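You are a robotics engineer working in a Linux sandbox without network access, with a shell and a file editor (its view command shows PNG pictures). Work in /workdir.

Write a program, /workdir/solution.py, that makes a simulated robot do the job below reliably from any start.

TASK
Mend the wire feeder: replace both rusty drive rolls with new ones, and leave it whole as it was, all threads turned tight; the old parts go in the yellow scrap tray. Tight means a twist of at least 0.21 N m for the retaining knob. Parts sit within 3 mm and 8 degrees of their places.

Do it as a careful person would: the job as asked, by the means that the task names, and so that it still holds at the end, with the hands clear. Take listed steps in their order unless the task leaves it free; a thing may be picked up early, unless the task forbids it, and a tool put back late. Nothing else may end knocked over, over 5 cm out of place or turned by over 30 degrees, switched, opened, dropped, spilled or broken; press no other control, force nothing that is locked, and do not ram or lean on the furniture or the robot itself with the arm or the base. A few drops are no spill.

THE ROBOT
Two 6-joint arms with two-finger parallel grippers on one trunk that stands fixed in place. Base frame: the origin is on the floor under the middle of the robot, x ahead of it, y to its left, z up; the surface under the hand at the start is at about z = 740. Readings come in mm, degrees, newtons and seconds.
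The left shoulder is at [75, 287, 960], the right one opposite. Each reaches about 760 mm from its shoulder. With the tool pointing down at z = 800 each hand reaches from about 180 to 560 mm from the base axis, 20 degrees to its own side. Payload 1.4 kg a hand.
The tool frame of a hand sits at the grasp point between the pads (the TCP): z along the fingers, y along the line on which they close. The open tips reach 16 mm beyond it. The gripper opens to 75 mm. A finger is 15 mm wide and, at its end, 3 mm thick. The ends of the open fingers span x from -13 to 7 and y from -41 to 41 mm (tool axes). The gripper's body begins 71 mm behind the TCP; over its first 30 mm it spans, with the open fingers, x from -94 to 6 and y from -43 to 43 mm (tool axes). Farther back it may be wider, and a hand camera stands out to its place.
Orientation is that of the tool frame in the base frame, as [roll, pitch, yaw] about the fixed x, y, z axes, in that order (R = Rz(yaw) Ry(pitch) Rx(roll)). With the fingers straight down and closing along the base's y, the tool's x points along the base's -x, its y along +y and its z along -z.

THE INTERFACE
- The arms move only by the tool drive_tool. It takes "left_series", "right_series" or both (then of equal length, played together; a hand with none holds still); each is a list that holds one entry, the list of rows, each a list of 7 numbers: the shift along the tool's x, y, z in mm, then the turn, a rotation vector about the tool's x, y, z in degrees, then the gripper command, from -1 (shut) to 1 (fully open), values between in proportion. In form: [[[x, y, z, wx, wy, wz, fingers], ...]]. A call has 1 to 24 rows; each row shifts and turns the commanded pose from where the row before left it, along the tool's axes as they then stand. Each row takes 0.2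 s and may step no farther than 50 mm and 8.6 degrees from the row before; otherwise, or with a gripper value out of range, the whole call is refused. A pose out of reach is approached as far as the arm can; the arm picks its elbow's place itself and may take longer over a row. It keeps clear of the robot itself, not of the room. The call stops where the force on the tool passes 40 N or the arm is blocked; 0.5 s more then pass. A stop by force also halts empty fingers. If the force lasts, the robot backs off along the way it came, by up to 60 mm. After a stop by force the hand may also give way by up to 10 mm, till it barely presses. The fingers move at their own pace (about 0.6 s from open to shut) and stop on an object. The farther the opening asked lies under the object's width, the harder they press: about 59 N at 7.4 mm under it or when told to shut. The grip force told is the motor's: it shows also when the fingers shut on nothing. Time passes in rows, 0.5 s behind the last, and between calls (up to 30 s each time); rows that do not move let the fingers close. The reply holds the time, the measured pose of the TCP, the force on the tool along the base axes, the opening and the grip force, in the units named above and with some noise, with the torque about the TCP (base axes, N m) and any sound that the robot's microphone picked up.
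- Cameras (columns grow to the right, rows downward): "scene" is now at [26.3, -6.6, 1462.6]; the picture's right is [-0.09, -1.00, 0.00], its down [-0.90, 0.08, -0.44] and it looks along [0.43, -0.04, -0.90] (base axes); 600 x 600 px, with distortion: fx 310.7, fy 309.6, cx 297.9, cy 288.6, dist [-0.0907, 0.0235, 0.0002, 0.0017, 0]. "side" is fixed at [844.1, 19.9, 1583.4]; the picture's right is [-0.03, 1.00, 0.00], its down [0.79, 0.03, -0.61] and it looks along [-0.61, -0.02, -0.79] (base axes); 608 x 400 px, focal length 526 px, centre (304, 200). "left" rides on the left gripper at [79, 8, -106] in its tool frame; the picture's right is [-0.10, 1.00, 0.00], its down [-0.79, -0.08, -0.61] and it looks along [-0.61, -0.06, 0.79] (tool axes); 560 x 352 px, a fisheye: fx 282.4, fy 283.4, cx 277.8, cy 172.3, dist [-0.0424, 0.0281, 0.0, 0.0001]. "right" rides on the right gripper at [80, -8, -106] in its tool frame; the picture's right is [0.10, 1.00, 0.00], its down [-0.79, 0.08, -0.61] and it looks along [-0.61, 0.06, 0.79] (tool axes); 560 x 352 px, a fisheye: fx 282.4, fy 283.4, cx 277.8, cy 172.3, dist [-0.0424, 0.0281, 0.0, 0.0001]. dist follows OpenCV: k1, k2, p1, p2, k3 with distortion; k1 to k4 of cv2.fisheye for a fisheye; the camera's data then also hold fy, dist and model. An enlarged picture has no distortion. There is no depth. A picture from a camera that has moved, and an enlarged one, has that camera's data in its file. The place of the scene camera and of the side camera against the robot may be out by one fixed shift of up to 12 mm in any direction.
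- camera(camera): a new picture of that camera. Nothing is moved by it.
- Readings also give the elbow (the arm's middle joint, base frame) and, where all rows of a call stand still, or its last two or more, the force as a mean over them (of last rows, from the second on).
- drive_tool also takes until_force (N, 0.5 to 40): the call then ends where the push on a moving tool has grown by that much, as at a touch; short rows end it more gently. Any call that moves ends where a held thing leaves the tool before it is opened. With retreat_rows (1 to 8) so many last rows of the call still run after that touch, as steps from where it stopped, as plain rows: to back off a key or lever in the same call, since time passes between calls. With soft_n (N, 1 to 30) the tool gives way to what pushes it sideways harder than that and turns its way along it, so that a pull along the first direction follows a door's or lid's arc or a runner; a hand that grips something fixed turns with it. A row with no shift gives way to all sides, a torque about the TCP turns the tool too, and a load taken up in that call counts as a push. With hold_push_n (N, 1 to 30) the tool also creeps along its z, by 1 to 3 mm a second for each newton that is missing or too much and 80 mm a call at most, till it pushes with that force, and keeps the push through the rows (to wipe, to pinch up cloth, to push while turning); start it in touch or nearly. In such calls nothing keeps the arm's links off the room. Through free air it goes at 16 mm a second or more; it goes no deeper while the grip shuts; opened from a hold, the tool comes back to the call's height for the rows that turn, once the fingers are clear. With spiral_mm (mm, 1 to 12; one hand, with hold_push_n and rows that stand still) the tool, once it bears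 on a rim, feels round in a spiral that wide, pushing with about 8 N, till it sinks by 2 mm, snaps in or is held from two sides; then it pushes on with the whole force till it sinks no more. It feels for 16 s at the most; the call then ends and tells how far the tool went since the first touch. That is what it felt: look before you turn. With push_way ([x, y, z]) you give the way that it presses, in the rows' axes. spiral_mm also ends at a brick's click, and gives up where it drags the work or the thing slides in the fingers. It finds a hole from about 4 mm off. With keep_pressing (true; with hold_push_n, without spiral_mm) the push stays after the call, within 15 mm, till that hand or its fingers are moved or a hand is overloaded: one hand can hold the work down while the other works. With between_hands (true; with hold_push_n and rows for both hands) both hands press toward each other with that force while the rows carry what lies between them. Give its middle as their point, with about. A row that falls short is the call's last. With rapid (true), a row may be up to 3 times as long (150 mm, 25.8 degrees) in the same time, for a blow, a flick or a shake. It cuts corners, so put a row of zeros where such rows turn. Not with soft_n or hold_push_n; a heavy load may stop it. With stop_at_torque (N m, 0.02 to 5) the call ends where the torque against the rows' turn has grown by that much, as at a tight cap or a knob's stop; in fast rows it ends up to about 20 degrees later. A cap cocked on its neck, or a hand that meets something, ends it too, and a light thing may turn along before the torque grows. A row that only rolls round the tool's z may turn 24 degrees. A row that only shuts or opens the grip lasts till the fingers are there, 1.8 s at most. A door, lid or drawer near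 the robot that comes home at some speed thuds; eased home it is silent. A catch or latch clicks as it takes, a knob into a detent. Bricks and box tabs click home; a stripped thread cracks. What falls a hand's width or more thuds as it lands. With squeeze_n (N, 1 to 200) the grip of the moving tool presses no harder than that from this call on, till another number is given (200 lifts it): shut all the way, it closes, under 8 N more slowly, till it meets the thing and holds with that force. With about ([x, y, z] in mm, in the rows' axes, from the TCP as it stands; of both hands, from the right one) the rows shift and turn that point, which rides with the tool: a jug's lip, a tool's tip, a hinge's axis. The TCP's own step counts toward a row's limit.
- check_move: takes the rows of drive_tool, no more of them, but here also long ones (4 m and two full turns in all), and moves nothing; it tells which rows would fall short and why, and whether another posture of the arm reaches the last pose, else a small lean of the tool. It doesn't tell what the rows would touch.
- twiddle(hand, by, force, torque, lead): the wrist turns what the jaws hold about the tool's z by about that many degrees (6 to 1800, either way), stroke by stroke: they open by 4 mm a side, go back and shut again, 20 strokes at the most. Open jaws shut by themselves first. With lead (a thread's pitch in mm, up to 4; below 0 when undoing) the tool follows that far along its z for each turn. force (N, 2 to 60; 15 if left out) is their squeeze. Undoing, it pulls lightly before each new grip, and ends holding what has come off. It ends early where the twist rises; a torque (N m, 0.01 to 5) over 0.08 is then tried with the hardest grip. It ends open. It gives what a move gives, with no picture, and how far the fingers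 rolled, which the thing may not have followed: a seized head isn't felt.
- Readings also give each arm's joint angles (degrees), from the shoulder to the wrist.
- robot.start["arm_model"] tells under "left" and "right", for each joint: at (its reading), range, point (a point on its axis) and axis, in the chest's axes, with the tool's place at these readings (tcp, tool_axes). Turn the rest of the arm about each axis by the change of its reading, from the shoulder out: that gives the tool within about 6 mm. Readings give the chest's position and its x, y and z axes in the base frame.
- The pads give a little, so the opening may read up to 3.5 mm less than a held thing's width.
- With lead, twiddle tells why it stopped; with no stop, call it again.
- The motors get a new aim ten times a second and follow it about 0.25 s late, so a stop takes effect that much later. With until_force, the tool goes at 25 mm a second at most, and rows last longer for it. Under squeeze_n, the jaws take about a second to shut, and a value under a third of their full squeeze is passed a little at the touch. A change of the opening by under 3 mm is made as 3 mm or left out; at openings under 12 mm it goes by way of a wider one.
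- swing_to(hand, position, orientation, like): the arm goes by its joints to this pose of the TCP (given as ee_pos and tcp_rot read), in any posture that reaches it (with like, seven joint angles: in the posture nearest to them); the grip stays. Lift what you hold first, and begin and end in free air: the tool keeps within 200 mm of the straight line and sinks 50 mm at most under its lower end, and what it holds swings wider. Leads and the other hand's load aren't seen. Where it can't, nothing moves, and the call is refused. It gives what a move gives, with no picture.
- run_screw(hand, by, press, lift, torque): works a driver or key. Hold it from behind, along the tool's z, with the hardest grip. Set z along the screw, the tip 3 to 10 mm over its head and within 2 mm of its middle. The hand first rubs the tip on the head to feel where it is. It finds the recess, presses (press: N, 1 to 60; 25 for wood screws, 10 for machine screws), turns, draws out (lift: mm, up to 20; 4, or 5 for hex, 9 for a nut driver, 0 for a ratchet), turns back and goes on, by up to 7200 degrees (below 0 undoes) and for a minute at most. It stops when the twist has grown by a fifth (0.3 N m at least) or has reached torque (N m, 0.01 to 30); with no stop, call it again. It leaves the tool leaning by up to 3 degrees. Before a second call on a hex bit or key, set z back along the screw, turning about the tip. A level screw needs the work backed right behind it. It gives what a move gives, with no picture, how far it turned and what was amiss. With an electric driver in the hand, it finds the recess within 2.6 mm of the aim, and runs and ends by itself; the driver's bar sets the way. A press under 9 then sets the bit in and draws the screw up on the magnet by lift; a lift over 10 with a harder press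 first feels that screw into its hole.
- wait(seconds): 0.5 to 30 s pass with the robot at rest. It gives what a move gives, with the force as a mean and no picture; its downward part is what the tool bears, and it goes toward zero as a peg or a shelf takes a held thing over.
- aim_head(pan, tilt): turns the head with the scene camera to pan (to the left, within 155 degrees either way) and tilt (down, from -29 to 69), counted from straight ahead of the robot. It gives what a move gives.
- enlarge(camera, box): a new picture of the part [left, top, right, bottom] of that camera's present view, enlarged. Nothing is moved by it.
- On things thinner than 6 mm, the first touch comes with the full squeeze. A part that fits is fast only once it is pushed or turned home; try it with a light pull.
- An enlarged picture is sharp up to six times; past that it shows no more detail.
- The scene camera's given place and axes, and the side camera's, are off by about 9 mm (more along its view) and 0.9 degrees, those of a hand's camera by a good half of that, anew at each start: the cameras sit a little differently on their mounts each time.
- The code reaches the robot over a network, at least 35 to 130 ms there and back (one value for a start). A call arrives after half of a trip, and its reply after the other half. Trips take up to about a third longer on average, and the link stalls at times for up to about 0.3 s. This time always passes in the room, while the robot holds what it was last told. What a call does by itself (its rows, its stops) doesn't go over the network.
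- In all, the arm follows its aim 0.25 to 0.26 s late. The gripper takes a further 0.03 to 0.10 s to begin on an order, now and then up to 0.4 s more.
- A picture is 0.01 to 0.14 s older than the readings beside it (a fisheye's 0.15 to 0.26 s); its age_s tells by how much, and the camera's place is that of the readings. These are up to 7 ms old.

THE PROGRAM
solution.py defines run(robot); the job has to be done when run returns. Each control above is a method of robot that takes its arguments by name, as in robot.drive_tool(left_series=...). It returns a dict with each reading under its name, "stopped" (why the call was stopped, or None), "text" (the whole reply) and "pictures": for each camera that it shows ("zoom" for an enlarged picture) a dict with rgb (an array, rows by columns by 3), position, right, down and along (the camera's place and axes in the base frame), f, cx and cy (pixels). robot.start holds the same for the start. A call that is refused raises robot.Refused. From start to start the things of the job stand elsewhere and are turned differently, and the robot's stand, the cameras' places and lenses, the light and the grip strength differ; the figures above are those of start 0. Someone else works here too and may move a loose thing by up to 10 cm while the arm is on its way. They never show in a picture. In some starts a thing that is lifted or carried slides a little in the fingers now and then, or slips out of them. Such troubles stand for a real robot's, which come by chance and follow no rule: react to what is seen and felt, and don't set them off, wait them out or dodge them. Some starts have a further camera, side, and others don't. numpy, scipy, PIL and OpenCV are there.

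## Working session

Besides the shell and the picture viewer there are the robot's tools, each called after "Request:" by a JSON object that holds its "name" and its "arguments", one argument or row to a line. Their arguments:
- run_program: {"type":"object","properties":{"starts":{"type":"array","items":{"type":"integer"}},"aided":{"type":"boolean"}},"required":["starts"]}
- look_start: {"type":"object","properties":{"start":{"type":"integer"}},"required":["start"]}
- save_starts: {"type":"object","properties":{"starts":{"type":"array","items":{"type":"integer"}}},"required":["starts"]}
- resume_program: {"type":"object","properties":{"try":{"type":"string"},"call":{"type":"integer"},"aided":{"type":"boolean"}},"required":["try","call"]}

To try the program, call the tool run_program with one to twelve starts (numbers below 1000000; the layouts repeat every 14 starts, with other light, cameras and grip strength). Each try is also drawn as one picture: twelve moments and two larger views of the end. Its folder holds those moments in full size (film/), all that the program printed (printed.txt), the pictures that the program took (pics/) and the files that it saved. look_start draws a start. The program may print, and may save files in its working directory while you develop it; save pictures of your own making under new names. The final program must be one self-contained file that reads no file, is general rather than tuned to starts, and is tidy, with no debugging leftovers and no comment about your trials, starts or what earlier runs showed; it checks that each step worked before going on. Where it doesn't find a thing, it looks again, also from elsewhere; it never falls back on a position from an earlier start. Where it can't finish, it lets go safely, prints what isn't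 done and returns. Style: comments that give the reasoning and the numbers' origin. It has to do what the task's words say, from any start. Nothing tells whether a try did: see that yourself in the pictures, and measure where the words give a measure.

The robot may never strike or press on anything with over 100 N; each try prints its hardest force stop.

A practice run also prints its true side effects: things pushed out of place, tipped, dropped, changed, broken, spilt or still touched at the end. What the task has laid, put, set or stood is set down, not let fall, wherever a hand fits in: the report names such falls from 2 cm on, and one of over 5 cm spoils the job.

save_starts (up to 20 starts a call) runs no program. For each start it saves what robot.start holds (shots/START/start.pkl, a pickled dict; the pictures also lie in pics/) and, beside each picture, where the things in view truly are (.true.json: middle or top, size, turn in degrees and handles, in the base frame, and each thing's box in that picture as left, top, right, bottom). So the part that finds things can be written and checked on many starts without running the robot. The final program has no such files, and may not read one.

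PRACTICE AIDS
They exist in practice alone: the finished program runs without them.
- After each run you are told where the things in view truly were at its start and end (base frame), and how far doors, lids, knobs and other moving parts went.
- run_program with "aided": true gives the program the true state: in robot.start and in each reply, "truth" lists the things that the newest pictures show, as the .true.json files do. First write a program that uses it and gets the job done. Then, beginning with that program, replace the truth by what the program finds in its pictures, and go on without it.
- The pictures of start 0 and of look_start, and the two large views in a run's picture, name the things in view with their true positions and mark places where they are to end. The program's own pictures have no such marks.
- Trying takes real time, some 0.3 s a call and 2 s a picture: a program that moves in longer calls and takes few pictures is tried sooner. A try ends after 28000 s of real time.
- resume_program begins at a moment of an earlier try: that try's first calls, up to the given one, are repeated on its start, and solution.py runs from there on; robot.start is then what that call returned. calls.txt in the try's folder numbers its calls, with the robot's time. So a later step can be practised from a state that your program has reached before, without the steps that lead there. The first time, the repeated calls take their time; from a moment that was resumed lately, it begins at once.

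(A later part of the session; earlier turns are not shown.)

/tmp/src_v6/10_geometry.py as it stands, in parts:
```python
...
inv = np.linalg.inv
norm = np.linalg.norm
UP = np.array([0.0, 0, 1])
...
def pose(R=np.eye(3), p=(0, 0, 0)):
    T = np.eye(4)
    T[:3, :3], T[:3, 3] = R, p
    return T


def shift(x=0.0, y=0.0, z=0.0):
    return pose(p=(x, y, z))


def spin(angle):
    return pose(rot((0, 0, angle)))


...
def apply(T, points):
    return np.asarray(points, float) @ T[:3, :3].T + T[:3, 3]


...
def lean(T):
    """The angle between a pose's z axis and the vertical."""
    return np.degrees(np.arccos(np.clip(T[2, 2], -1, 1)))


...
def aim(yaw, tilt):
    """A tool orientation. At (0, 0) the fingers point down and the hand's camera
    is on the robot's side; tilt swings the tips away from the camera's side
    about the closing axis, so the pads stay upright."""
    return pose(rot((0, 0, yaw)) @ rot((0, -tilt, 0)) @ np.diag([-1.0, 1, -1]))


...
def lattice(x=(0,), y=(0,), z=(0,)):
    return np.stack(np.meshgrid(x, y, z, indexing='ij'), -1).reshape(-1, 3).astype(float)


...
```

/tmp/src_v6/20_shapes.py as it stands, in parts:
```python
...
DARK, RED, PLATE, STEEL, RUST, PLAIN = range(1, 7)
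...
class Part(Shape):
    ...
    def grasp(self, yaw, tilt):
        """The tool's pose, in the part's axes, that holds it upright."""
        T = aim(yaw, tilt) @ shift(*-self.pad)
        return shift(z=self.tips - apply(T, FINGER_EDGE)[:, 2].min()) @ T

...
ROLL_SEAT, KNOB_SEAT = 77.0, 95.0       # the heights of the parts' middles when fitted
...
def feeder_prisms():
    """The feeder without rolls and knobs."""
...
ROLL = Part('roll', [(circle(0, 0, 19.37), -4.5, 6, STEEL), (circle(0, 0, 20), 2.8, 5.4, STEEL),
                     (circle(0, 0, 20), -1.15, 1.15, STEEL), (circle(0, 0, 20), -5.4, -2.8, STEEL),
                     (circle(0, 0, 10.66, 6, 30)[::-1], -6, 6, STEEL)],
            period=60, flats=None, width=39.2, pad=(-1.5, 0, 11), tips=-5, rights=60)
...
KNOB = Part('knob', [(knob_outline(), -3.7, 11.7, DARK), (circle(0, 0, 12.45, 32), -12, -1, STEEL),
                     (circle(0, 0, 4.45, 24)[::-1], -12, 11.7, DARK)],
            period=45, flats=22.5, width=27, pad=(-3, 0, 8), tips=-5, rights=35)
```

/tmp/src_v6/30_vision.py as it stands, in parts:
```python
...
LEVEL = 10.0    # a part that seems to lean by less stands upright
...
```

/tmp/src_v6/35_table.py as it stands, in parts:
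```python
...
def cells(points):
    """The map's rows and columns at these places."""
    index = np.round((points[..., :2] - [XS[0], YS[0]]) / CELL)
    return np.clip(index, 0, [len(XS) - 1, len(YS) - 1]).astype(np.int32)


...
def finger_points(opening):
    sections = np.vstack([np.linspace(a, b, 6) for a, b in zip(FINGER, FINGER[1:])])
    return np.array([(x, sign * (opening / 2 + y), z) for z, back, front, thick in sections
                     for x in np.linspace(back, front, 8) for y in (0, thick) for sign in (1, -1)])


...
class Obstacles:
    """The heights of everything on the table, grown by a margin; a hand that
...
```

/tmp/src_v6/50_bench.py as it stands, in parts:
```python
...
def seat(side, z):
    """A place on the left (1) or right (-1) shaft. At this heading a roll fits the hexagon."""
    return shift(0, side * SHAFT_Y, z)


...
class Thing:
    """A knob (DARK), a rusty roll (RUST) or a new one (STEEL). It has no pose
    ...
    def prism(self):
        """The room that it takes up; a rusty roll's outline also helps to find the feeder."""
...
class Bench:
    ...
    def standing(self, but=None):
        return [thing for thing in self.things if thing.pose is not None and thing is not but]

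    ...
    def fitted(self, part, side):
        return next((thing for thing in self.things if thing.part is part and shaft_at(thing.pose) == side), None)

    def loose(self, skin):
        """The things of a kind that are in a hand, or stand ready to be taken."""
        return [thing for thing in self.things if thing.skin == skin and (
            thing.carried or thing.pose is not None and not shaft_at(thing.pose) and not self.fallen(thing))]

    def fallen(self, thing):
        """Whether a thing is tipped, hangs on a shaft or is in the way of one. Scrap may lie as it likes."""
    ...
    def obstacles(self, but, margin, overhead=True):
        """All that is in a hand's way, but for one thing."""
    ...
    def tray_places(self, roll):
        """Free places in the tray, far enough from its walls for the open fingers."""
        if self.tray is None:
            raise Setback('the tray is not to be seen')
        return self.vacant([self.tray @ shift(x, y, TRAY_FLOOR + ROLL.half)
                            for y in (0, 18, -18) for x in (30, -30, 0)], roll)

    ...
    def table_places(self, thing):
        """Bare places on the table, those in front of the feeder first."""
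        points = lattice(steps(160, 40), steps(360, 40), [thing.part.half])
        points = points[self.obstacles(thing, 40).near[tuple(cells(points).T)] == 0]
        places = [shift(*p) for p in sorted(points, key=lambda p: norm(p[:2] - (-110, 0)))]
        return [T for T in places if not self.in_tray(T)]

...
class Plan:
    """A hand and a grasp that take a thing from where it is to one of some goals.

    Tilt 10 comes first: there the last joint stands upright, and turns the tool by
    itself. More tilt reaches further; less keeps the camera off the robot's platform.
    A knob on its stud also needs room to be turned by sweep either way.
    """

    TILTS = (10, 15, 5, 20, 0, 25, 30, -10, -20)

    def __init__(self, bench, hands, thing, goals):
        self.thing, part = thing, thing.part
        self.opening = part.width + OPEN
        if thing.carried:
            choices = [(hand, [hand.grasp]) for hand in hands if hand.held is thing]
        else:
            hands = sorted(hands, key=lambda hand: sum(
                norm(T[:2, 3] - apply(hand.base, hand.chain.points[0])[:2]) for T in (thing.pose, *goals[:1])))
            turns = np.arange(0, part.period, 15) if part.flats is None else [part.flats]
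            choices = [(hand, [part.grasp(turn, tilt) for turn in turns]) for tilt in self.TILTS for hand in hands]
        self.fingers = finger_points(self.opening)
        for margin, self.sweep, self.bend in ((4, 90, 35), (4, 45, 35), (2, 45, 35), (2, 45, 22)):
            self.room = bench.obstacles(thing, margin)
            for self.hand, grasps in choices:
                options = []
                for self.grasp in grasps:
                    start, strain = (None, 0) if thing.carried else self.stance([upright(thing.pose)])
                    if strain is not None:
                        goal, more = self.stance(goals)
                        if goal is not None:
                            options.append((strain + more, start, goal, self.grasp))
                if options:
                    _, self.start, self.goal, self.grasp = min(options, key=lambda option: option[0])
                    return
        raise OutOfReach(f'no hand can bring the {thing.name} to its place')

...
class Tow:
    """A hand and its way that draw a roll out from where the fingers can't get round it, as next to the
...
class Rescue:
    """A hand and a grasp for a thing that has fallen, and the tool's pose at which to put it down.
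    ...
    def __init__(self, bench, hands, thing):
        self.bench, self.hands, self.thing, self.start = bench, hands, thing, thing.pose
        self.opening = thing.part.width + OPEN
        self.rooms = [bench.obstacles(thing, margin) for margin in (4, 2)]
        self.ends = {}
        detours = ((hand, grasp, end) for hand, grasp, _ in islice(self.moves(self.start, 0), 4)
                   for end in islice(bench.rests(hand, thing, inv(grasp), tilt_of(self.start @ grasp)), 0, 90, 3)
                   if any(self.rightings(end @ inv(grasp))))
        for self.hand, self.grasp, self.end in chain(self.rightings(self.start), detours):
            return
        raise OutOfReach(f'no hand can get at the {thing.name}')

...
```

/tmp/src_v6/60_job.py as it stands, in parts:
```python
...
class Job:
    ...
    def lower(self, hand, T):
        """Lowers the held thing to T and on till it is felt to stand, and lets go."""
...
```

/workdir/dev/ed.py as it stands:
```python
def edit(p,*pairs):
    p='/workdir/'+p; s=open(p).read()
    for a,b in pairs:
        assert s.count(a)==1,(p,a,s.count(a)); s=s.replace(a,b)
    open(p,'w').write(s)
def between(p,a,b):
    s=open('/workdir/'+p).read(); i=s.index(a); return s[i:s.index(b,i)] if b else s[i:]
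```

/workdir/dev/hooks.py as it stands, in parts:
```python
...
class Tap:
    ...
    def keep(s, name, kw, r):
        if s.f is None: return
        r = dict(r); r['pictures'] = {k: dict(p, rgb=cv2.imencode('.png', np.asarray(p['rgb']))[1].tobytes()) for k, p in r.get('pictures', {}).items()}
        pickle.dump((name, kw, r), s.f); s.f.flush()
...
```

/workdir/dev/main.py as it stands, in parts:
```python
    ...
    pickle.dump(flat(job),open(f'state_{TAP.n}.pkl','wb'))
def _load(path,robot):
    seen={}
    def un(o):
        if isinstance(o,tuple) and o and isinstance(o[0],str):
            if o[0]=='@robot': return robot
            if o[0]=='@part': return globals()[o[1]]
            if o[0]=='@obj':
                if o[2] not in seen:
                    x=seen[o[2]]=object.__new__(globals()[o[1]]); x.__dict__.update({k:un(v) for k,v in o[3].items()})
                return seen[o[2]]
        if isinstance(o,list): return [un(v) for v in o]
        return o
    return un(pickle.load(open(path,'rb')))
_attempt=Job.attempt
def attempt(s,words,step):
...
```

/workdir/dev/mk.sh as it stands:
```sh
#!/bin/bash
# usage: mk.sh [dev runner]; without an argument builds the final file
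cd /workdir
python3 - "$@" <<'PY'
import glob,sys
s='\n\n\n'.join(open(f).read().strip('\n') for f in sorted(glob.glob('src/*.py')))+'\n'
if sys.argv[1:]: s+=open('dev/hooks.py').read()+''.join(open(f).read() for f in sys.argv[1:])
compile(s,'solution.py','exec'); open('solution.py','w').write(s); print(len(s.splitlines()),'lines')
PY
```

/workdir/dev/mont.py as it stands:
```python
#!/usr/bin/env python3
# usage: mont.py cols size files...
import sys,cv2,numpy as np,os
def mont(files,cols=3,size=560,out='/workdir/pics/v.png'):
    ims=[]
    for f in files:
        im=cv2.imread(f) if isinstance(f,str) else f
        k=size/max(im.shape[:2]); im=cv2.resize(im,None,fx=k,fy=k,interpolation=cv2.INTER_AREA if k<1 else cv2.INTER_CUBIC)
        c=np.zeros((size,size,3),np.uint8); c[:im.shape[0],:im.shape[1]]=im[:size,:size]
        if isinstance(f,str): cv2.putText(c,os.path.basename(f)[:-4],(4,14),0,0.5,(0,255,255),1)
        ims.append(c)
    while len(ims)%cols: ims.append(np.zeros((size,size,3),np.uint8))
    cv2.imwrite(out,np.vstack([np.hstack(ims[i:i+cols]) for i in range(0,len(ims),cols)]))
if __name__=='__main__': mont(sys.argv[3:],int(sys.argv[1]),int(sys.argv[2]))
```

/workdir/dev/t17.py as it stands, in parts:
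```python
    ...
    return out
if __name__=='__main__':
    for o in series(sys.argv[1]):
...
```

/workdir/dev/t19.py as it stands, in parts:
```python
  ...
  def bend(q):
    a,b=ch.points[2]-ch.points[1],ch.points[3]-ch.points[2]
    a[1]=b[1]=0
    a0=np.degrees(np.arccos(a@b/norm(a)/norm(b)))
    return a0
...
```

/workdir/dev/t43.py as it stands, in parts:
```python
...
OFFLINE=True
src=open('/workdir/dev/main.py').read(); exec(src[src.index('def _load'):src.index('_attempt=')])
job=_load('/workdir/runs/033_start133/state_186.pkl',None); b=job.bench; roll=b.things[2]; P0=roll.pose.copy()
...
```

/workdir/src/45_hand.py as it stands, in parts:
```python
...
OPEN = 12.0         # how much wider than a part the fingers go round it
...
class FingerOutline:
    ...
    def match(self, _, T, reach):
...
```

Request:
{"name": "run_program", "arguments": {
  "starts": [200,201,202,203,204,205,206,207,208,209,210,211]
}}

```text
start 200: the program ran to its end; ended at 624 s after 401 calls; force stops 0; side effects: none; picture: runs/040_start200/film.png
truly, at the start (base frame, mm): drive roll middle [525.0, 265.0, 746.0], turned 154.0 degrees; drive roll middle [550.0, 382.0, 746.0], turned -79.0 degrees; retaining knob middle [495.0, 134.0, 835.0], turned -90.0 degrees; retaining knob middle [495.0, 66.0, 835.0], turned -90.0 degrees; rusty drive roll middle [495.0, 134.0, 817.0], turned -90.0 degrees; rusty drive roll middle [495.0, 66.0, 817.0], turned -90.0 degrees; feeder scrap top [476.0, -163.0, 744.0], turned -102.0 degrees; yellow scrap tray middle [476.0, -163.0, 755.0], turned -102.0 degrees
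truly, at the end (base frame, mm): drive roll middle [495.0, 66.0, 817.0], turned 30.0 degrees; drive roll middle [495.0, 134.0, 817.0], turned -90.0 degrees; retaining knob middle [495.0, 134.0, 835.0], turned -92.0 degrees; retaining knob middle [495.0, 66.0, 835.0], turned -95.0 degrees; rusty drive roll middle [473.0, -127.0, 750.0], turned -132.0 degrees; rusty drive roll middle [478.0, -190.0, 750.0], turned -132.0 degrees; feeder scrap top [477.0, -162.0, 744.0], turned -102.0 degrees
Setback in fitting the left new roll: the new roll is not where it was.
Both rolls are replaced, and the knobs are tightened with 0.42 and 0.67 N m.

start 201: the program ran to its end; ended at 601 s after 380 calls; force stops 0; side effects: none; picture: runs/040_start201/film.png
truly, at the start (base frame, mm): drive roll middle [500.0, 369.0, 746.0], turned -92.0 degrees; drive roll middle [313.0, 266.0, 746.0], turned 85.0 degrees; retaining knob middle [395.0, 84.0, 835.0], turned -90.0 degrees; retaining knob middle [395.0, 16.0, 835.0], turned -90.0 degrees; rusty drive roll middle [395.0, 84.0, 817.0], turned -90.0 degrees; rusty drive roll middle [395.0, 16.0, 817.0], turned -90.0 degrees; feeder scrap top [329.0, -214.0, 744.0], turned -119.0 degrees; yellow scrap tray middle [329.0, -214.0, 755.0], turned -119.0 degrees; wire feeder leaflet middle [619.0, -22.0, 873.0], turned -102.0 degrees
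truly, at the end (base frame, mm): drive roll middle [395.0, 84.0, 817.0], turned -150.0 degrees; drive roll middle [395.0, 16.0, 817.0], turned 90.0 degrees; retaining knob middle [395.0, 84.0, 835.0], turned -87.0 degrees; retaining knob middle [395.0, 16.0, 835.0], turned -95.0 degrees; rusty drive roll middle [346.0, -188.0, 750.0], turned -147.0 degrees; rusty drive roll middle [319.0, -241.0, 750.0], turned -147.0 degrees; feeder scrap top [329.0, -214.0, 744.0], turned -119.0 degrees; yellow scrap tray middle [329.0, -214.0, 755.0], turned -119.0 degrees
Setback in fitting the right new roll: the new roll is not where it was.
Both rolls are replaced, and the knobs are tightened with 0.38 and 0.52 N m.

start 202: the program ran to its end; ended at 606 s after 395 calls; force stops 0; side effects: none; picture: runs/040_start202/film.png
truly, at the start (base frame, mm): drive roll middle [323.0, 57.0, 746.0], turned 125.0 degrees; drive roll middle [548.0, 437.0, 746.0], turned 79.0 degrees; retaining knob middle [445.0, 134.0, 835.0], turned -90.0 degrees; retaining knob middle [445.0, 66.0, 835.0], turned -90.0 degrees; rusty drive roll middle [445.0, 134.0, 817.0], turned -90.0 degrees; rusty drive roll middle [445.0, 66.0, 817.0], turned -90.0 degrees; feeder scrap top [397.0, -158.0, 744.0], turned -103.0 degrees; yellow scrap tray middle [397.0, -158.0, 755.0], turned -103.0 degrees; wire feeder leaflet middle [695.0, 190.0, 873.0], turned -89.0 degrees
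truly, at the end (base frame, mm): drive roll middle [445.0, 66.0, 817.0], turned 92.0 degrees; drive roll middle [445.0, 134.0, 817.0], turned 30.0 degrees; retaining knob middle [445.0, 134.0, 835.0], turned -105.0 degrees; retaining knob middle [445.0, 66.0, 835.0], turned -110.0 degrees; rusty drive roll middle [405.0, -127.0, 750.0], turned -132.0 degrees; rusty drive roll middle [394.0, -187.0, 750.0], turned -131.0 degrees; feeder scrap top [397.0, -158.0, 744.0], turned -103.0 degrees
Both rolls are replaced, and the knobs are tightened with 0.39 and 0.54 N m.

start 203: the program ran to its end; ended at 614 s after 382 calls; force stops 0; side effects: none; picture: runs/040_start203/film.png
truly, at the start (base frame, mm): drive roll middle [239.0, 115.0, 746.0], turned 164.0 degrees; drive roll middle [244.0, 234.0, 746.0], turned 37.0 degrees; retaining knob middle [345.0, -16.0, 835.0], turned -90.0 degrees; retaining knob middle [345.0, -84.0, 835.0], turned -90.0 degrees; rusty drive roll middle [345.0, -16.0, 817.0], turned -90.0 degrees; rusty drive roll middle [345.0, -84.0, 817.0], turned -90.0 degrees; feeder scrap top [292.0, -318.0, 744.0], turned -62.0 degrees; yellow scrap tray middle [292.0, -318.0, 755.0], turned -62.0 degrees; wire feeder leaflet middle [593.0, 13.0, 873.0], turned -77.0 degrees
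truly, at the end (base frame, mm): drive roll middle [345.0, -84.0, 817.0], turned 150.0 degrees; drive roll middle [345.0, -16.0, 817.0], turned 30.0 degrees; retaining knob middle [345.0, -16.0, 835.0], turned -47.0 degrees; retaining knob middle [345.0, -84.0, 835.0], turned -91.0 degrees; rusty drive roll middle [305.0, -343.0, 750.0], turned 147.0 degrees; rusty drive roll middle [279.0, -291.0, 750.0], turned -33.0 degrees; feeder scrap top [291.0, -319.0, 744.0], turned -62.0 degrees; yellow scrap tray middle [291.0, -319.0, 755.0], turned -62.0 degrees
Both rolls are replaced, and the knobs are tightened with 0.45 and 0.51 N m.

start 204: the program ran to its end; ended at 621 s after 395 calls; force stops 0; side effects: none; picture: runs/040_start204/film.png
truly, at the start (base frame, mm): drive roll middle [414.0, 156.0, 746.0], turned -131.0 degrees; drive roll middle [228.0, 92.0, 746.0], turned -58.0 degrees; retaining knob middle [345.0, 34.0, 835.0], turned -90.0 degrees; retaining knob middle [345.0, -34.0, 835.0], turned -90.0 degrees; rusty drive roll middle [345.0, 34.0, 817.0], turned -90.0 degrees; rusty drive roll middle [345.0, -34.0, 817.0], turned -90.0 degrees; feeder scrap top [327.0, -331.0, 744.0], turned -86.0 degrees; wire feeder leaflet middle [612.0, 74.0, 873.0], turned -83.0 degrees; yellow scrap tray middle [327.0, -331.0, 755.0], turned -86.0 degrees
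truly, at the end (base frame, mm): drive roll middle [345.0, 34.0, 817.0], turned 90.0 degrees; drive roll middle [345.0, -34.0, 817.0], turned 30.0 degrees; retaining knob middle [345.0, 34.0, 835.0], turned -93.0 degrees; retaining knob middle [345.0, -34.0, 835.0], turned -93.0 degrees; rusty drive roll middle [333.0, -361.0, 750.0], turned -174.0 degrees; rusty drive roll middle [327.0, -302.0, 750.0], turned -113.0 degrees; feeder scrap top [327.0, -331.0, 744.0], turned -86.0 degrees; yellow scrap tray middle [327.0, -331.0, 755.0], turned -86.0 degrees
Both rolls are replaced, and the knobs are tightened with 0.47 and 0.53 N m.

start 205: the program ran to its end; ended at 590 s after 363 calls; force stops 0; side effects: none; picture: runs/040_start205/film.png
truly, at the start (base frame, mm): drive roll middle [387.0, 270.0, 746.0], turned 171.0 degrees; drive roll middle [251.0, 384.0, 746.0], turned 38.0 degrees; retaining knob middle [345.0, 134.0, 835.0], turned -90.0 degrees; retaining knob middle [345.0, 66.0, 835.0], turned -90.0 degrees; rusty drive roll middle [345.0, 134.0, 817.0], turned -90.0 degrees; rusty drive roll middle [345.0, 66.0, 817.0], turned -90.0 degrees; feeder scrap top [246.0, -158.0, 744.0], turned -83.0 degrees; yellow scrap tray middle [246.0, -158.0, 755.0], turned -83.0 degrees; wire feeder leaflet middle [582.0, 7.0, 873.0], turned -105.0 degrees
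truly, at the end (base frame, mm): drive roll middle [345.0, 66.0, 817.0], turned 90.0 degrees; drive roll middle [345.0, 134.0, 817.0], turned -90.0 degrees; retaining knob middle [345.0, 134.0, 835.0], turned -93.0 degrees; retaining knob middle [345.0, 66.0, 835.0], turned -93.0 degrees; rusty drive roll middle [245.0, -125.0, 750.0], turned -114.0 degrees; rusty drive roll middle [255.0, -191.0, 750.0], turned -54.0 degrees; feeder scrap top [246.0, -158.0, 744.0], turned -83.0 degrees; yellow scrap tray middle [246.0, -158.0, 755.0], turned -83.0 degrees
Both rolls are replaced, and the knobs are tightened with 0.49 and 0.44 N m.

start 206: the program ran to its end; ended at 644 s after 419 calls; force stops 0; side effects: none; picture: runs/040_start206/film.png
truly, at the start (base frame, mm): drive roll middle [450.0, 338.0, 746.0], turned -140.0 degrees; drive roll middle [279.0, 345.0, 746.0], turned -131.0 degrees; retaining knob middle [395.0, 134.0, 835.0], turned -90.0 degrees; retaining knob middle [395.0, 66.0, 835.0], turned -90.0 degrees; rusty drive roll middle [395.0, 134.0, 817.0], turned -90.0 degrees; rusty drive roll middle [395.0, 66.0, 817.0], turned -90.0 degrees; feeder scrap top [338.0, -197.0, 744.0], turned -78.0 degrees; yellow scrap tray middle [338.0, -197.0, 755.0], turned -78.0 degrees; wire feeder leaflet middle [691.0, 195.0, 873.0], turned -94.0 degrees
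truly, at the end (base frame, mm): drive roll middle [395.0, 66.0, 817.0], turned -150.0 degrees; drive roll middle [395.0, 134.0, 817.0], turned 150.0 degrees; retaining knob middle [395.0, 134.0, 835.0], turned -93.0 degrees; retaining knob middle [395.0, 66.0, 835.0], turned -96.0 degrees; rusty drive roll middle [345.0, -222.0, 750.0], turned -168.0 degrees; rusty drive roll middle [333.0, -166.0, 750.0], turned -108.0 degrees; feeder scrap top [338.0, -197.0, 744.0], turned -78.0 degrees; yellow scrap tray middle [338.0, -197.0, 755.0], turned -78.0 degrees
Both rolls are replaced, and the knobs are tightened with 0.43 and 0.52 N m.

start 207: the program ran to its end; ended at 647 s after 385 calls; force stops 0; side effects: none; picture: runs/040_start207/film.png
truly, at the start (base frame, mm): drive roll middle [427.0, 115.0, 746.0], turned -130.0 degrees; drive roll middle [337.0, 167.0, 746.0], turned 124.0 degrees; retaining knob middle [445.0, -66.0, 835.0], turned -90.0 degrees; retaining knob middle [445.0, -134.0, 835.0], turned -90.0 degrees; rusty drive roll middle [445.0, -66.0, 817.0], turned -90.0 degrees; rusty drive roll middle [445.0, -134.0, 817.0], turned -90.0 degrees; feeder scrap top [426.0, -428.0, 744.0], turned -106.0 degrees; yellow scrap tray middle [426.0, -428.0, 755.0], turned -106.0 degrees
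truly, at the end (base frame, mm): drive roll middle [445.0, -134.0, 817.0], turned -150.0 degrees; drive roll middle [445.0, -66.0, 817.0], turned 90.0 degrees; retaining knob middle [445.0, -66.0, 835.0], turned -106.0 degrees; retaining knob middle [445.0, -134.0, 835.0], turned -93.0 degrees; rusty drive roll middle [439.0, -401.0, 750.0], turned -78.0 degrees; rusty drive roll middle [422.0, -458.0, 750.0], turned -138.0 degrees; feeder scrap top [426.0, -428.0, 744.0], turned -106.0 degrees; yellow scrap tray middle [426.0, -428.0, 755.0], turned -106.0 degrees
Both rolls are replaced, and the knobs are tightened with 0.46 and 0.46 N m.

start 208: the program ran to its end; ended at 518 s after 321 calls; force stops 0; side effects: none; picture: runs/040_start208/film.png
truly, at the start (base frame, mm): drive roll middle [363.0, 211.0, 746.0], turned 42.0 degrees; drive roll middle [492.0, 155.0, 746.0], turned -58.0 degrees; retaining knob middle [445.0, 34.0, 835.0], turned -90.0 degrees; retaining knob middle [445.0, -34.0, 835.0], turned -90.0 degrees; rusty drive roll middle [445.0, 34.0, 817.0], turned -90.0 degrees; rusty drive roll middle [445.0, -34.0, 817.0], turned -90.0 degrees; feeder scrap top [424.0, -306.0, 744.0], turned -65.0 degrees; yellow scrap tray middle [424.0, -306.0, 755.0], turned -65.0 degrees
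truly, at the end (base frame, mm): drive roll middle [445.0, 34.0, 817.0], turned 30.0 degrees; drive roll middle [445.0, -34.0, 817.0], turned -150.0 degrees; retaining knob middle [442.0, 78.0, 810.0], turned -179.0 degrees; retaining knob middle [445.0, -34.0, 835.0], turned -110.0 degrees; rusty drive roll middle [441.0, -332.0, 750.0], turned -96.0 degrees; rusty drive roll middle [416.0, -279.0, 750.0], turned -96.0 degrees; feeder scrap top [424.0, -306.0, 744.0], turned -65.0 degrees; yellow scrap tray middle [424.0, -306.0, 755.0], turned -65.0 degrees
Setback in fitting the left knob: the knob is not where it was.
Setback in fitting the left knob: no hand can bring the knob to its place.
Setback in fitting the left knob: no hand can bring the knob to its place.
Setback in fitting the left knob: no hand can bring the knob to its place.
Setback in fitting the left knob: no hand can bring the knob to its place.
Setback in fitting the left knob: no hand can bring the knob to its place.
Not done: fitting the left knob.

start 209: the program ran to its end; ended at 656 s after 401 calls; force stops 0; side effects: none; picture: runs/040_start209/film.png
truly, at the start (base frame, mm): drive roll middle [474.0, 139.0, 746.0], turned -17.0 degrees; drive roll middle [320.0, 47.0, 746.0], turned -105.0 degrees; retaining knob middle [445.0, -66.0, 835.0], turned -90.0 degrees; retaining knob middle [445.0, -134.0, 835.0], turned -90.0 degrees; rusty drive roll middle [445.0, -66.0, 817.0], turned -90.0 degrees; rusty drive roll middle [445.0, -134.0, 817.0], turned -90.0 degrees; feeder scrap top [434.0, -425.0, 744.0], turned -58.0 degrees; yellow scrap tray middle [434.0, -425.0, 755.0], turned -58.0 degrees
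truly, at the end (base frame, mm): drive roll middle [445.0, -66.0, 817.0], turned -30.0 degrees; drive roll middle [445.0, -134.0, 817.0], turned -150.0 degrees; retaining knob middle [445.0, -66.0, 835.0], turned -101.0 degrees; retaining knob middle [445.0, -134.0, 835.0], turned -94.0 degrees; rusty drive roll middle [454.0, -450.0, 750.0], turned -87.0 degrees; rusty drive roll middle [420.0, -401.0, 750.0], turned -147.0 degrees; feeder scrap top [434.0, -425.0, 744.0], turned -58.0 degrees; yellow scrap tray middle [434.0, -425.0, 755.0], turned -58.0 degrees
Both rolls are replaced, and the knobs are tightened with 0.48 and 0.53 N m.

start 210: the program ran to its end; ended at 659 s after 401 calls; force stops 0; side effects: none; picture: runs/040_start210/film.png
truly, at the start (base frame, mm): drive roll middle [317.0, 221.0, 746.0], turned 124.0 degrees; drive roll middle [286.0, -4.0, 746.0], turned -72.0 degrees; retaining knob middle [395.0, 34.0, 835.0], turned -90.0 degrees; retaining knob middle [395.0, -34.0, 835.0], turned -90.0 degrees; rusty drive roll middle [395.0, 34.0, 817.0], turned -90.0 degrees; rusty drive roll middle [395.0, -34.0, 817.0], turned -90.0 degrees; feeder scrap top [374.0, -261.0, 744.0], turned -51.0 degrees; yellow scrap tray middle [374.0, -261.0, 755.0], turned -51.0 degrees; wire feeder leaflet middle [640.0, 100.0, 873.0], turned -90.0 degrees
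truly, at the end (base frame, mm): drive roll middle [395.0, 34.0, 817.0], turned 90.0 degrees; drive roll middle [395.0, -34.0, 817.0], turned -150.0 degrees; retaining knob middle [395.0, 34.0, 835.0], turned -92.0 degrees; retaining knob middle [395.0, -34.0, 835.0], turned -94.0 degrees; rusty drive roll middle [397.0, -286.0, 750.0], turned -81.0 degrees; rusty drive roll middle [357.0, -239.0, 750.0], turned -141.0 degrees; feeder scrap top [374.0, -262.0, 744.0], turned -51.0 degrees; yellow scrap tray middle [374.0, -262.0, 755.0], turned -51.0 degrees
Both rolls are replaced, and the knobs are tightened with 0.45 and 0.58 N m.

start 211: the program ran to its end; ended at 607 s after 377 calls; force stops 0; side effects: none; picture: runs/040_start211/film.png
truly, at the start (base frame, mm): drive roll middle [338.0, 324.0, 746.0], turned 126.0 degrees; drive roll middle [504.0, 192.0, 746.0], turned -140.0 degrees; retaining knob middle [445.0, 34.0, 835.0], turned -90.0 degrees; retaining knob middle [445.0, -34.0, 835.0], turned -90.0 degrees; rusty drive roll middle [445.0, 34.0, 817.0], turned -90.0 degrees; rusty drive roll middle [445.0, -34.0, 817.0], turned -90.0 degrees; feeder scrap top [510.0, -286.0, 744.0], turned -85.0 degrees; yellow scrap tray middle [510.0, -286.0, 755.0], turned -85.0 degrees
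truly, at the end (base frame, mm): drive roll middle [445.0, 34.0, 817.0], turned 90.0 degrees; drive roll middle [445.0, -34.0, 817.0], turned 150.0 degrees; retaining knob middle [445.0, 34.0, 835.0], turned -109.0 degrees; retaining knob middle [445.0, -34.0, 835.0], turned -94.0 degrees; rusty drive roll middle [515.0, -314.0, 750.0], turned -177.0 degrees; rusty drive roll middle [511.0, -256.0, 750.0], turned -117.0 degrees; feeder scrap top [510.0, -286.0, 744.0], turned -85.0 degrees
Both rolls are replaced, and the knobs are tightened with 0.58 and 0.53 N m.
```

View /workdir/runs/040_start208/film.png

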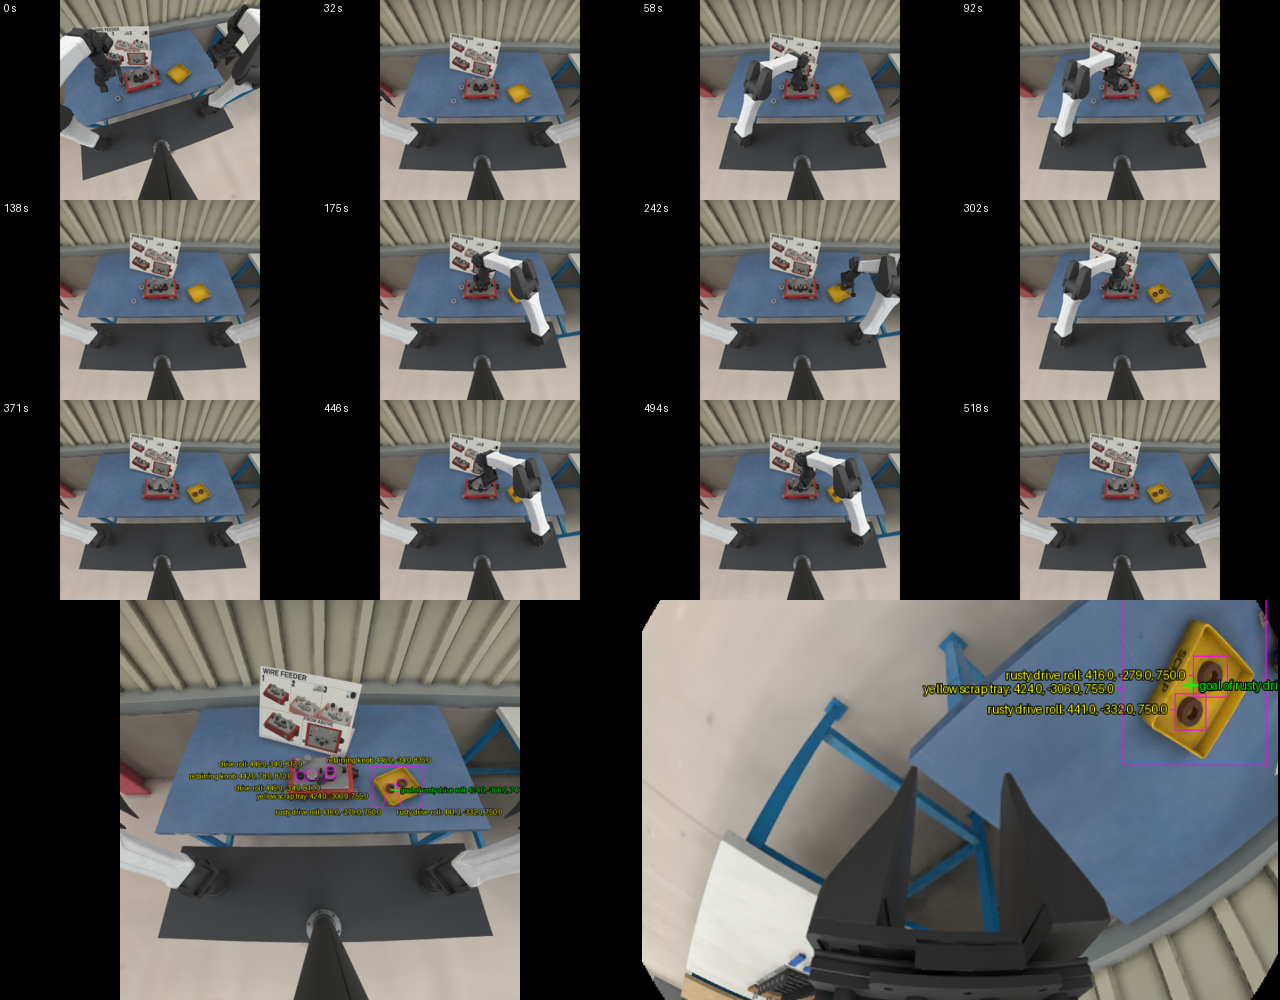

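```bash
cd /workdir; ls runs/040_start208/pics | tail -12; for d in runs/029_* runs/030_* runs/033_*; do n=${d##*start}; echo -n "$((n%14)):$(basename $d):$(ls $d | grep state_ | sed 's/state_//;s/.pkl//' | sort -n | tr '\n' ',') "; echo; done | sort -n
```

```text
358_scene.json
358_scene.png
359_zoom.json
359_zoom.png
360_zoom.json
360_zoom.png
361_scene.json
361_scene.png
362_zoom.json
362_zoom.png
363_zoom.json
363_zoom.png
0:030_start112:0,28,66,106,123,139,169,198,291,375, 
0:033_start126:0,28,68,109,129,145,176,206,292,376, 
1:030_start113:0,28,67,107,124,141,174,198,286,374, 
1:033_start127:0,28,69,110,128,150,178,207,287,377, 
2:029_start100:0,28,91,164,185,203,232,259,372,478, 
2:030_start114:0,28,90,157,177,194,222,248,349,448, 
2:033_start128:0,28,93,168,190,207,238,265,369,480, 
3:029_start101:0,29,69,118,138,161,188,224,311,397, 
3:030_start115:0,29,68,107,129,147,173,205,295,379, 
4:029_start102:0,29,68,132,149,171,198,220,305,392, 
4:030_start116:0,29,68,108,127,147,168,191,280,368, 
5:029_start103:0,28,67,106,120,198,270,272,350,426,503,578,598,636,667,755,758,760,762,764,766,768, 
5:030_start117:0,28,67,107,122,139,166,195,275,363, 
6:029_start104:0,29,67,107,125,146,174,202,285,372, 
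7:029_start105:0,28,66,109,125,145,173,196,276,366, 
7:033_start133:0,28,68,113,130,145,178,180,186,190,194,198,202,289,295, 
8:029_start106:0,28,66,110,126,147,169,194,281,366, 
8:033_start134:0,28,68,111,130,146,175,203,293,377, 
9:029_start107:0,29,67,106,129,148,177,202,283,368, 
9:033_start135:0,29,72,115,135,158,191,215,313,397, 
10:029_start108:0,29,67,106,126,142,171,184,192,202,210,238,319,400, 
11:029_start109:0,28,69,108,125,141,170,200,287,366, 
12:029_start110:0,28,71,112,131,153,162,184,217,248,347,438, 
13:029_start111:0,28,73,111,128,150,182,187,193,229,320,417, 
```

```bash
cd /workdir && cat > dev/t44.py <<'EOF'
from lib2 import *
OFFLINE=True
src=open('/workdir/dev/main.py').read(); exec(src[src.index('def _load'):src.index('_attempt=')])
RUNS={0:'033_start126',1:'033_start127',2:'033_start128',3:'030_start115',4:'030_start116',5:'030_start117',6:'029_start104',7:'029_start105',8:'033_start134',9:'033_start135',10:'029_start108',11:'029_start109',12:'029_start110',13:'029_start111'}
def state(L,words):
    import re
    for l in open(f'/workdir/runs/{RUNS[L]}/log.txt'):
        m=re.match(r'===== \[(\d+)\] '+words,l)
        if m: return _load(f'/workdir/runs/{RUNS[L]}/state_{m[1]}.pkl',None)
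def how(job,t,goals):
    b=job.bench; can=partial(feasible,b,job.hands)
    if b.fallen(t):
        try: Rescue(b,job.hands,t); return 'r'
        except OutOfReach: return 'R'
    if can(t,goals): return '.'
    if not can(t,[t.pose]):
        if t.part is ROLL:
            try: Tow(b,job.hands,t); return 't'
            except OutOfReach: return 'T'
        return 'X'
    return 'h' if any(can(t,[T]) and can(Thing(t.skin,T),goals) for T in b.table_places(t)[:12]) else 'H'
if __name__=='__main__':
  for L in map(int,sys.argv[1:]):
    job=state(L,'fitting the left knob'); b=job.bench
    k=max(b.loose(DARK),key=lambda t:t.pose[1,3])
    pr=[p for p in feeder_prisms()+[t.prism() for t in b.standing(k)] if p[2]>59]
    hit=Obstacles(pr,b.wall,13).near
    print('layout',L)
    for x in range(72,-52,-8):
        row=''
        for h in (0,22.5):
            for y in range(104,-30,-8):
                k.pose=shift(x,y,70)@spin(h)
                row+=' ' if hit[tuple(cells(k.pose[:3,3]))] else how(job,k,[seat(1,KNOB_SEAT)])
            row+='|'
        print(f'{x:4d}',row)
EOF
cd dev; time python3 t44.py 12 2
```

```text
layout 12
  72 .X         ..... |..         ..... |
  64 .         .......|.         .......|
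  56          ........|         ........|
  48        ..........|       X.........|
  40      XX...XXX.XXX|     X...........|
  32      XR          |     XR          |
  24                  |                 |
  16                  |                 |
   8                  |                 |
   0 ...Xr            |...XR            |
  -8 ....R            |....R            |
 -16 .....            |.....            |
 -24 .....r           |.....r           |
 -32 ......r          |......r          |
 -40 ...........     .|...........     .|
 -48 ............   ..|............   ..|
layout 2
  72 .X         X...X |.X         ..... |
  64 .         ......X|.         .......|
  56          ........|         ........|
  48        ..........|       X.........|
  40      XX...XXX.XXX|     XX..........|
  32      XR          |     XR          |
  24                  |                 |
  16                  |                 |
   8                  |                 |
   0 ...Xr            |...XR            |
  -8 ....R            |....R            |
 -16 .....            |.....            |
 -24 .....r           |.....r           |
 -32 ......r          |......r          |
 -40 ...........     .|...........     .|
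 -48 ............   ..|............   ..|
real	0m44.278s
user	0m44.109s
sys	0m0.240s
```

```bash
cd /workdir && cat > dev/t45.py <<'EOF'
from t44 import *
rng=np.random.default_rng(0)
for L in map(int,sys.argv[1:]):
    job=state(L,'fitting the left new roll'); b=job.bench; out=Counter(); bad=[]
    for t in b.loose(STEEL):
        P=t.pose; hit=b.obstacles(t,20,overhead=False).near
        for _ in range(30):
            t.pose=shift(*P[:3,3])@spin(rng.uniform(0,360))@shift(rng.uniform(30,100))
            B=(inv(b.base)@t.pose)[:2,3]
            if hit[tuple(cells(t.pose[:3,3]))] or t.pose[0,3]<-195 or B[0]<175: continue
            for side in (1,-1):
                r=how(job,t,[seat(side,ROLL_SEAT)]); out[r]+=1
                if r.isupper(): bad.append((r,side,*B.round().tolist())); break
        t.pose=P
    job=state(L,'scrapping the left rusty roll'); b=job.bench; P=b.tray; out2=Counter(); bad2=[]
    for _ in range(20):
        b.tray=shift(*(spin(rng.uniform(0,360))@shift(rng.uniform(30,100)))[:3,3])@P
        C=apply(b.tray,lattice(np.linspace(-75,75,9),np.linspace(-65,65,9)))
        if Obstacles(feeder_prisms(),b.wall,2).near[tuple(cells(C).T)].any() or C[:,0].min()<-215: continue
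        res=''; keep=[]
        for side in (1,-1):
            t=b.fitted(ROLL,side); keep.append((t,t.pose)); g=b.tray_places(t); r=how(job,t,g); res+=r
            if r=='.': t.pose=Plan(b,job.hands,t,g).goal
            elif r=='h': t.pose=g[0]
        for t,T in keep: t.pose=T
        out2[res]+=1
        if res!=res.lower(): bad2.append((res,*(inv(b.base)@b.tray)[:2,3].round().tolist()))
    print(L,'rolls',dict(out),bad,'\n   tray',dict(out2),bad2,flush=True)
EOF
cd dev; (timeout 560 python3 t45.py 0 1 2 3 4 5 6 > /tmp/o1 2>&1 & timeout 560 python3 t45.py 7 8 9 10 11 12 13 > /tmp/o2 2>&1; wait); cat /tmp/o1 /tmp/o2
```

```text
0 rolls {'.': 92, 't': 4} [] 
   tray {'..': 14} []
1 rolls {'.': 98} [] 
   tray {'..': 18} []
2 rolls {'.': 82} [] 
   tray {'..': 13} []
3 rolls {'.': 84, 't': 6} [] 
   tray {'..': 16} []
4 rolls {'.': 79, 'h': 1} [] 
   tray {'..': 7, 'h.': 6} []
5 rolls {'.': 112} [] 
   tray {'..': 12} []
6 rolls {'.': 86, 't': 6, 'T': 1} [('T', 1, 634.0, 443.0)] 
   tray {'..': 8} []
7 rolls {'t': 26, '.': 56, 'h': 2} [] 
   tray {'..': 13} []
8 rolls {'t': 20, '.': 32} [] 
   tray {'..': 20} []
9 rolls {'.': 89, 't': 12, 'h': 1} [] 
   tray {'..': 9, '.H': 1} [('.H', 214.0, -174.0)]
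10 rolls {'.': 110, 't': 8} [] 
   tray {'..': 15} []
11 rolls {'.': 104} [] 
   tray {'..': 20} []
12 rolls {'.': 78} [] 
   tray {'..': 19} []
13 rolls {'.': 104} [] 
   tray {'..': 19} []
```

```bash
cd /workdir && cat > /tmp/e6.py <<'EOF'
import sys; sys.path.insert(0,'/workdir/dev')
from ed import *
B='src/50_bench.py'
edit(B,
('''    A knob on its stud also needs room to be turned by sweep either way.
    """
''','''    A knob on its stud also needs room to be turned by sweep either way. One that is only
    to be carried may be taken higher up, where the fingers clear what stands round it.
    """
'''),
(between(B,"            choices = [(hand, [part.grasp(turn, tilt) for turn in turns])","        self.fingers = finger"),
'''            rises = (0, 5, 10) if part is KNOB and not any(map(shaft_at, (thing.pose, *goals))) else (0,)
            choices = [(hand, [shift(z=rise) @ part.grasp(turn, tilt) for turn in turns])
                       for rise in rises for tilt in self.TILTS for hand in hands]
'''),
('''        fingers = finger_points(self.opening)
        for room, (yaw, tilt, end), hand in product(self.rooms, tilts, self.hands):
            tools = [shift(*T[:3, 3] + lift * UP) @ aim(yaw, tilt) @ shift(*-part.pad) for lift in (0, 1.5, 3)]
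''','''        fingers = finger_points(self.opening)
        rises = (0, 1.5, 3, 8, 13) if part is KNOB and lean(T) < LEVEL else (0, 1.5, 3)
        for room, (yaw, tilt, end), hand in product(self.rooms, tilts, self.hands):
            tools = [shift(*T[:3, 3] + rise * UP) @ aim(yaw, tilt) @ shift(*-part.pad) for rise in rises]
'''))
EOF
python3 /tmp/e6.py; cd dev; (python3 t44.py 12 7 > /tmp/o1 & python3 t44.py 2 4 > /tmp/o2; wait); paste /tmp/o1 /tmp/o2
```

```text
layout 12	layout 2
  72 .h         ..... |..         ..... |	  72 .h         h...h |.h         ..... |
  64 .         .......|.         .......|	  64 .         ......X|.         .......|
  56          ........|         ........|	  56          ........|         ........|
  48        ..........|       h.........|	  48        ..........|       h.........|
  40      hh...hhh.hhh|     h...........|	  40      hh...hhh.hhh|     hh..........|
  32      hr          |     hr          |	  32      hR          |     hR          |
  24                  |                 |	  24                  |                 |
  16                  |                 |	  16                  |                 |
   8                  |                 |	   8                  |                 |
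   0 ...Xr            |...hR            |	   0 ...Xr            |...hR            |
  -8 ....r            |....r            |	  -8 ....r            |....r            |
 -16 .....            |.....            |	 -16 .....            |.....            |
 -24 .....r           |.....r           |	 -24 .....r           |.....r           |
 -32 ......r          |......r          |	 -32 ......r          |......r          |
 -40 ...........     .|...........     .|	 -40 ...........     .|...........     .|
 -48 ............   ..|............   ..|	 -48 ............   ..|............   ..|
layout 7	layout 4
  72 .h         ..... |.h         ..... |	  72 .h         ..... |..         ..... |
  64 .         .......|.         .......|	  64 .         X......|.         .......|
  56          ........|         ........|	  56          ........|         ........|
  48        ..........|       h.........|	  48        ..........|       h.........|
  40      hh...hhh.hh.|     h...........|	  40      hh...hhh.hh.|     h...........|
  32      hr          |     hR          |	  32      hr          |     hR          |
  24                  |                 |	  24                  |                 |
  16                  |                 |	  16                  |                 |
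   8                  |                 |	   8                  |                 |
   0 ...Xr            |...hr            |	   0 ...Xr            |...hR            |
  -8 ....r            |...hr            |	  -8 ....r            |...hr            |
 -16 .....            |.....            |	 -16 .....            |.....            |
 -24 .....r           |.....r           |	 -24 .....r           |.....r           |
 -32 ......r          |......r          |	 -32 ......r          |......r          |
 -40 ..........h     h|...........     .|	 -40 ...........     .|...........     .|
 -48 ............   ..|............   ..|	 -48 ............   ..|............   ..|
```

```bash
cd /workdir && cat > /tmp/e6.py <<'EOF'
import sys; sys.path.insert(0,'/workdir/dev')
from ed import *
B='src/50_bench.py'
edit(B,
(between(B,"    TILTS = (10, 15","            self.room = bench.obstacles(thing, margin)"),
'''    TILTS = (10, 15, 5, 20, 0, 25, 30, -10, -20)
    # Ever less is asked for: the margin round the fingers, the sweep, and the elbow's bend.
    DEMANDS = ((4, 90, 35), (4, 45, 35), (2, 45, 35), (2, 45, 22), (0, 45, 22))

    def __init__(self, bench, hands, thing, goals):
        self.thing, part = thing, thing.part
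        self.opening = part.width + OPEN
        self.fingers = finger_points(self.opening)
        carry = part is KNOB and not any(map(shaft_at, (thing.pose, *goals)))
        if thing.carried:
            choices = [(hand, [hand.grasp]) for hand in hands if hand.held is thing]
        else:
            hands = sorted(hands, key=lambda hand: sum(
                norm(T[:2, 3] - apply(hand.base, hand.chain.points[0])[:2]) for T in (thing.pose, *goals[:1])))
            turns = np.arange(0, part.period, 15) if part.flats is None else [part.flats]
            choices = [(hand, [shift(z=rise) @ part.grasp(turn, tilt) for turn in turns])
                       for rise in ((0, 5, 10) if carry else (0,)) for tilt in self.TILTS for hand in hands]
        for margin, self.sweep, self.bend in self.DEMANDS if carry else self.DEMANDS[:-1]:
'''),
("for margin in (4, 2)]\n        self.ends","for margin in (4, 2, 0)]\n        self.ends"))
EOF
python3 /tmp/e6.py; cd dev; (python3 t44.py 12 7 > /tmp/o1 & python3 t44.py 2 4 > /tmp/o2; wait); paste /tmp/o1 /tmp/o2
```

```text
layout 12	layout 2
  72 .h         ..... |..         ..... |	  72 .h         h...h |.h         ..... |
  64 .         .......|.         .......|	  64 .         ......X|.         .......|
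  56          ........|         ........|	  56          ........|         ........|
  48        ..........|       h.........|	  48        ..........|       h.........|
  40      hh...hhh.hhh|     h...........|	  40      hh...hhh.hhh|     hh..........|
  32      hr          |     hr          |	  32      hr          |     hr          |
  24                  |                 |	  24                  |                 |
  16                  |                 |	  16                  |                 |
   8                  |                 |	   8                  |                 |
   0 ...hr            |...hR            |	   0 ...hr            |...hR            |
  -8 ....r            |....r            |	  -8 ....r            |....r            |
 -16 .....            |.....            |	 -16 .....            |.....            |
 -24 .....r           |.....r           |	 -24 .....r           |.....r           |
 -32 ......r          |......r          |	 -32 ......r          |......r          |
 -40 ...........     .|...........     .|	 -40 ...........     .|...........     .|
 -48 ............   ..|............   ..|	 -48 ............   ..|............   ..|
layout 7	layout 4
  72 .h         ..... |.h         ..... |	  72 .h         ..... |..         ..... |
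  64 .         .......|.         .......|	  64 .         h......|.         .......|
  56          ........|         ........|	  56          ........|         ........|
  48        ..........|       h.........|	  48        ..........|       h.........|
  40      hh...hhh.hh.|     h...........|	  40      hh...hhh.hh.|     h...........|
  32      hr          |     hr          |	  32      hr          |     hr          |
  24                  |                 |	  24                  |                 |
  16                  |                 |	  16                  |                 |
   8                  |                 |	   8                  |                 |
   0 ...hr            |...hr            |	   0 ...hr            |...hR            |
  -8 ....r            |...hr            |	  -8 ....r            |...hr            |
 -16 .....            |.....            |	 -16 .....            |.....            |
 -24 .....r           |.....r           |	 -24 .....r           |.....r           |
 -32 ......r          |......r          |	 -32 ......r          |......r          |
 -40 ..........h     h|...........     .|	 -40 ...........     .|...........     .|
 -48 ............   ..|............   ..|	 -48 ............   ..|............   ..|
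```

```bash
cd /workdir && dev/mk.sh dev/hooks2.py dev/main.py
```

```text
2106 lines
```

Request:
{"name": "run_program", "arguments": {
  "starts": [208,133],
  "aided": true
}}

```text
start 208: the program ran to its end; ended at 633 s after 389 calls; force stops 0; side effects: none; picture: runs/041_start208/film.png
truly, at the start (base frame, mm): drive roll middle [363.0, 211.0, 746.0], turned 42.0 degrees; drive roll middle [492.0, 155.0, 746.0], turned -58.0 degrees; retaining knob middle [445.0, 34.0, 835.0], turned -90.0 degrees; retaining knob middle [445.0, -34.0, 835.0], turned -90.0 degrees; rusty drive roll middle [445.0, 34.0, 817.0], turned -90.0 degrees; rusty drive roll middle [445.0, -34.0, 817.0], turned -90.0 degrees; feeder scrap top [424.0, -306.0, 744.0], turned -65.0 degrees; yellow scrap tray middle [424.0, -306.0, 755.0], turned -65.0 degrees
truly, at the end (base frame, mm): drive roll middle [445.0, 34.0, 817.0], turned 30.0 degrees; drive roll middle [445.0, -34.0, 817.0], turned -150.0 degrees; retaining knob middle [445.0, 34.0, 835.0], turned -91.0 degrees; retaining knob middle [445.0, -34.0, 835.0], turned -93.0 degrees; rusty drive roll middle [433.0, -333.0, 750.0], turned -96.0 degrees; rusty drive roll middle [409.0, -278.0, 750.0], turned -96.0 degrees; feeder scrap top [424.0, -306.0, 744.0], turned -65.0 degrees; yellow scrap tray middle [424.0, -306.0, 755.0], turned -65.0 degrees
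Setback in fitting the left new roll: the new roll is not where it was.
Both rolls are replaced, and the knobs are tightened with 0.44 and 0.54 N m.

start 133: the program ran to its end; ended at 615 s after 385 calls; force stops 0; side effects: none; picture: runs/041_start133/film.png
truly, at the start (base frame, mm): drive roll middle [239.0, 115.0, 746.0], turned 164.0 degrees; drive roll middle [244.0, 234.0, 746.0], turned 37.0 degrees; retaining knob middle [345.0, -16.0, 835.0], turned -90.0 degrees; retaining knob middle [345.0, -84.0, 835.0], turned -90.0 degrees; rusty drive roll middle [345.0, -16.0, 817.0], turned -90.0 degrees; rusty drive roll middle [345.0, -84.0, 817.0], turned -90.0 degrees; feeder scrap top [292.0, -318.0, 744.0], turned -62.0 degrees; yellow scrap tray middle [292.0, -318.0, 755.0], turned -62.0 degrees; wire feeder leaflet middle [593.0, 13.0, 873.0], turned -77.0 degrees
truly, at the end (base frame, mm): drive roll middle [345.0, -84.0, 817.0], turned 150.0 degrees; drive roll middle [345.0, -16.0, 817.0], turned 90.0 degrees; retaining knob middle [345.0, -16.0, 835.0], turned -94.0 degrees; retaining knob middle [345.0, -84.0, 835.0], turned -89.0 degrees; rusty drive roll middle [309.0, -343.0, 750.0], turned -153.0 degrees; rusty drive roll middle [280.0, -290.0, 750.0], turned -153.0 degrees; feeder scrap top [292.0, -318.0, 744.0], turned -62.0 degrees; yellow scrap tray middle [292.0, -318.0, 755.0], turned -62.0 degrees
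Both rolls are replaced, and the knobs are tightened with 0.58 and 0.42 N m.
```

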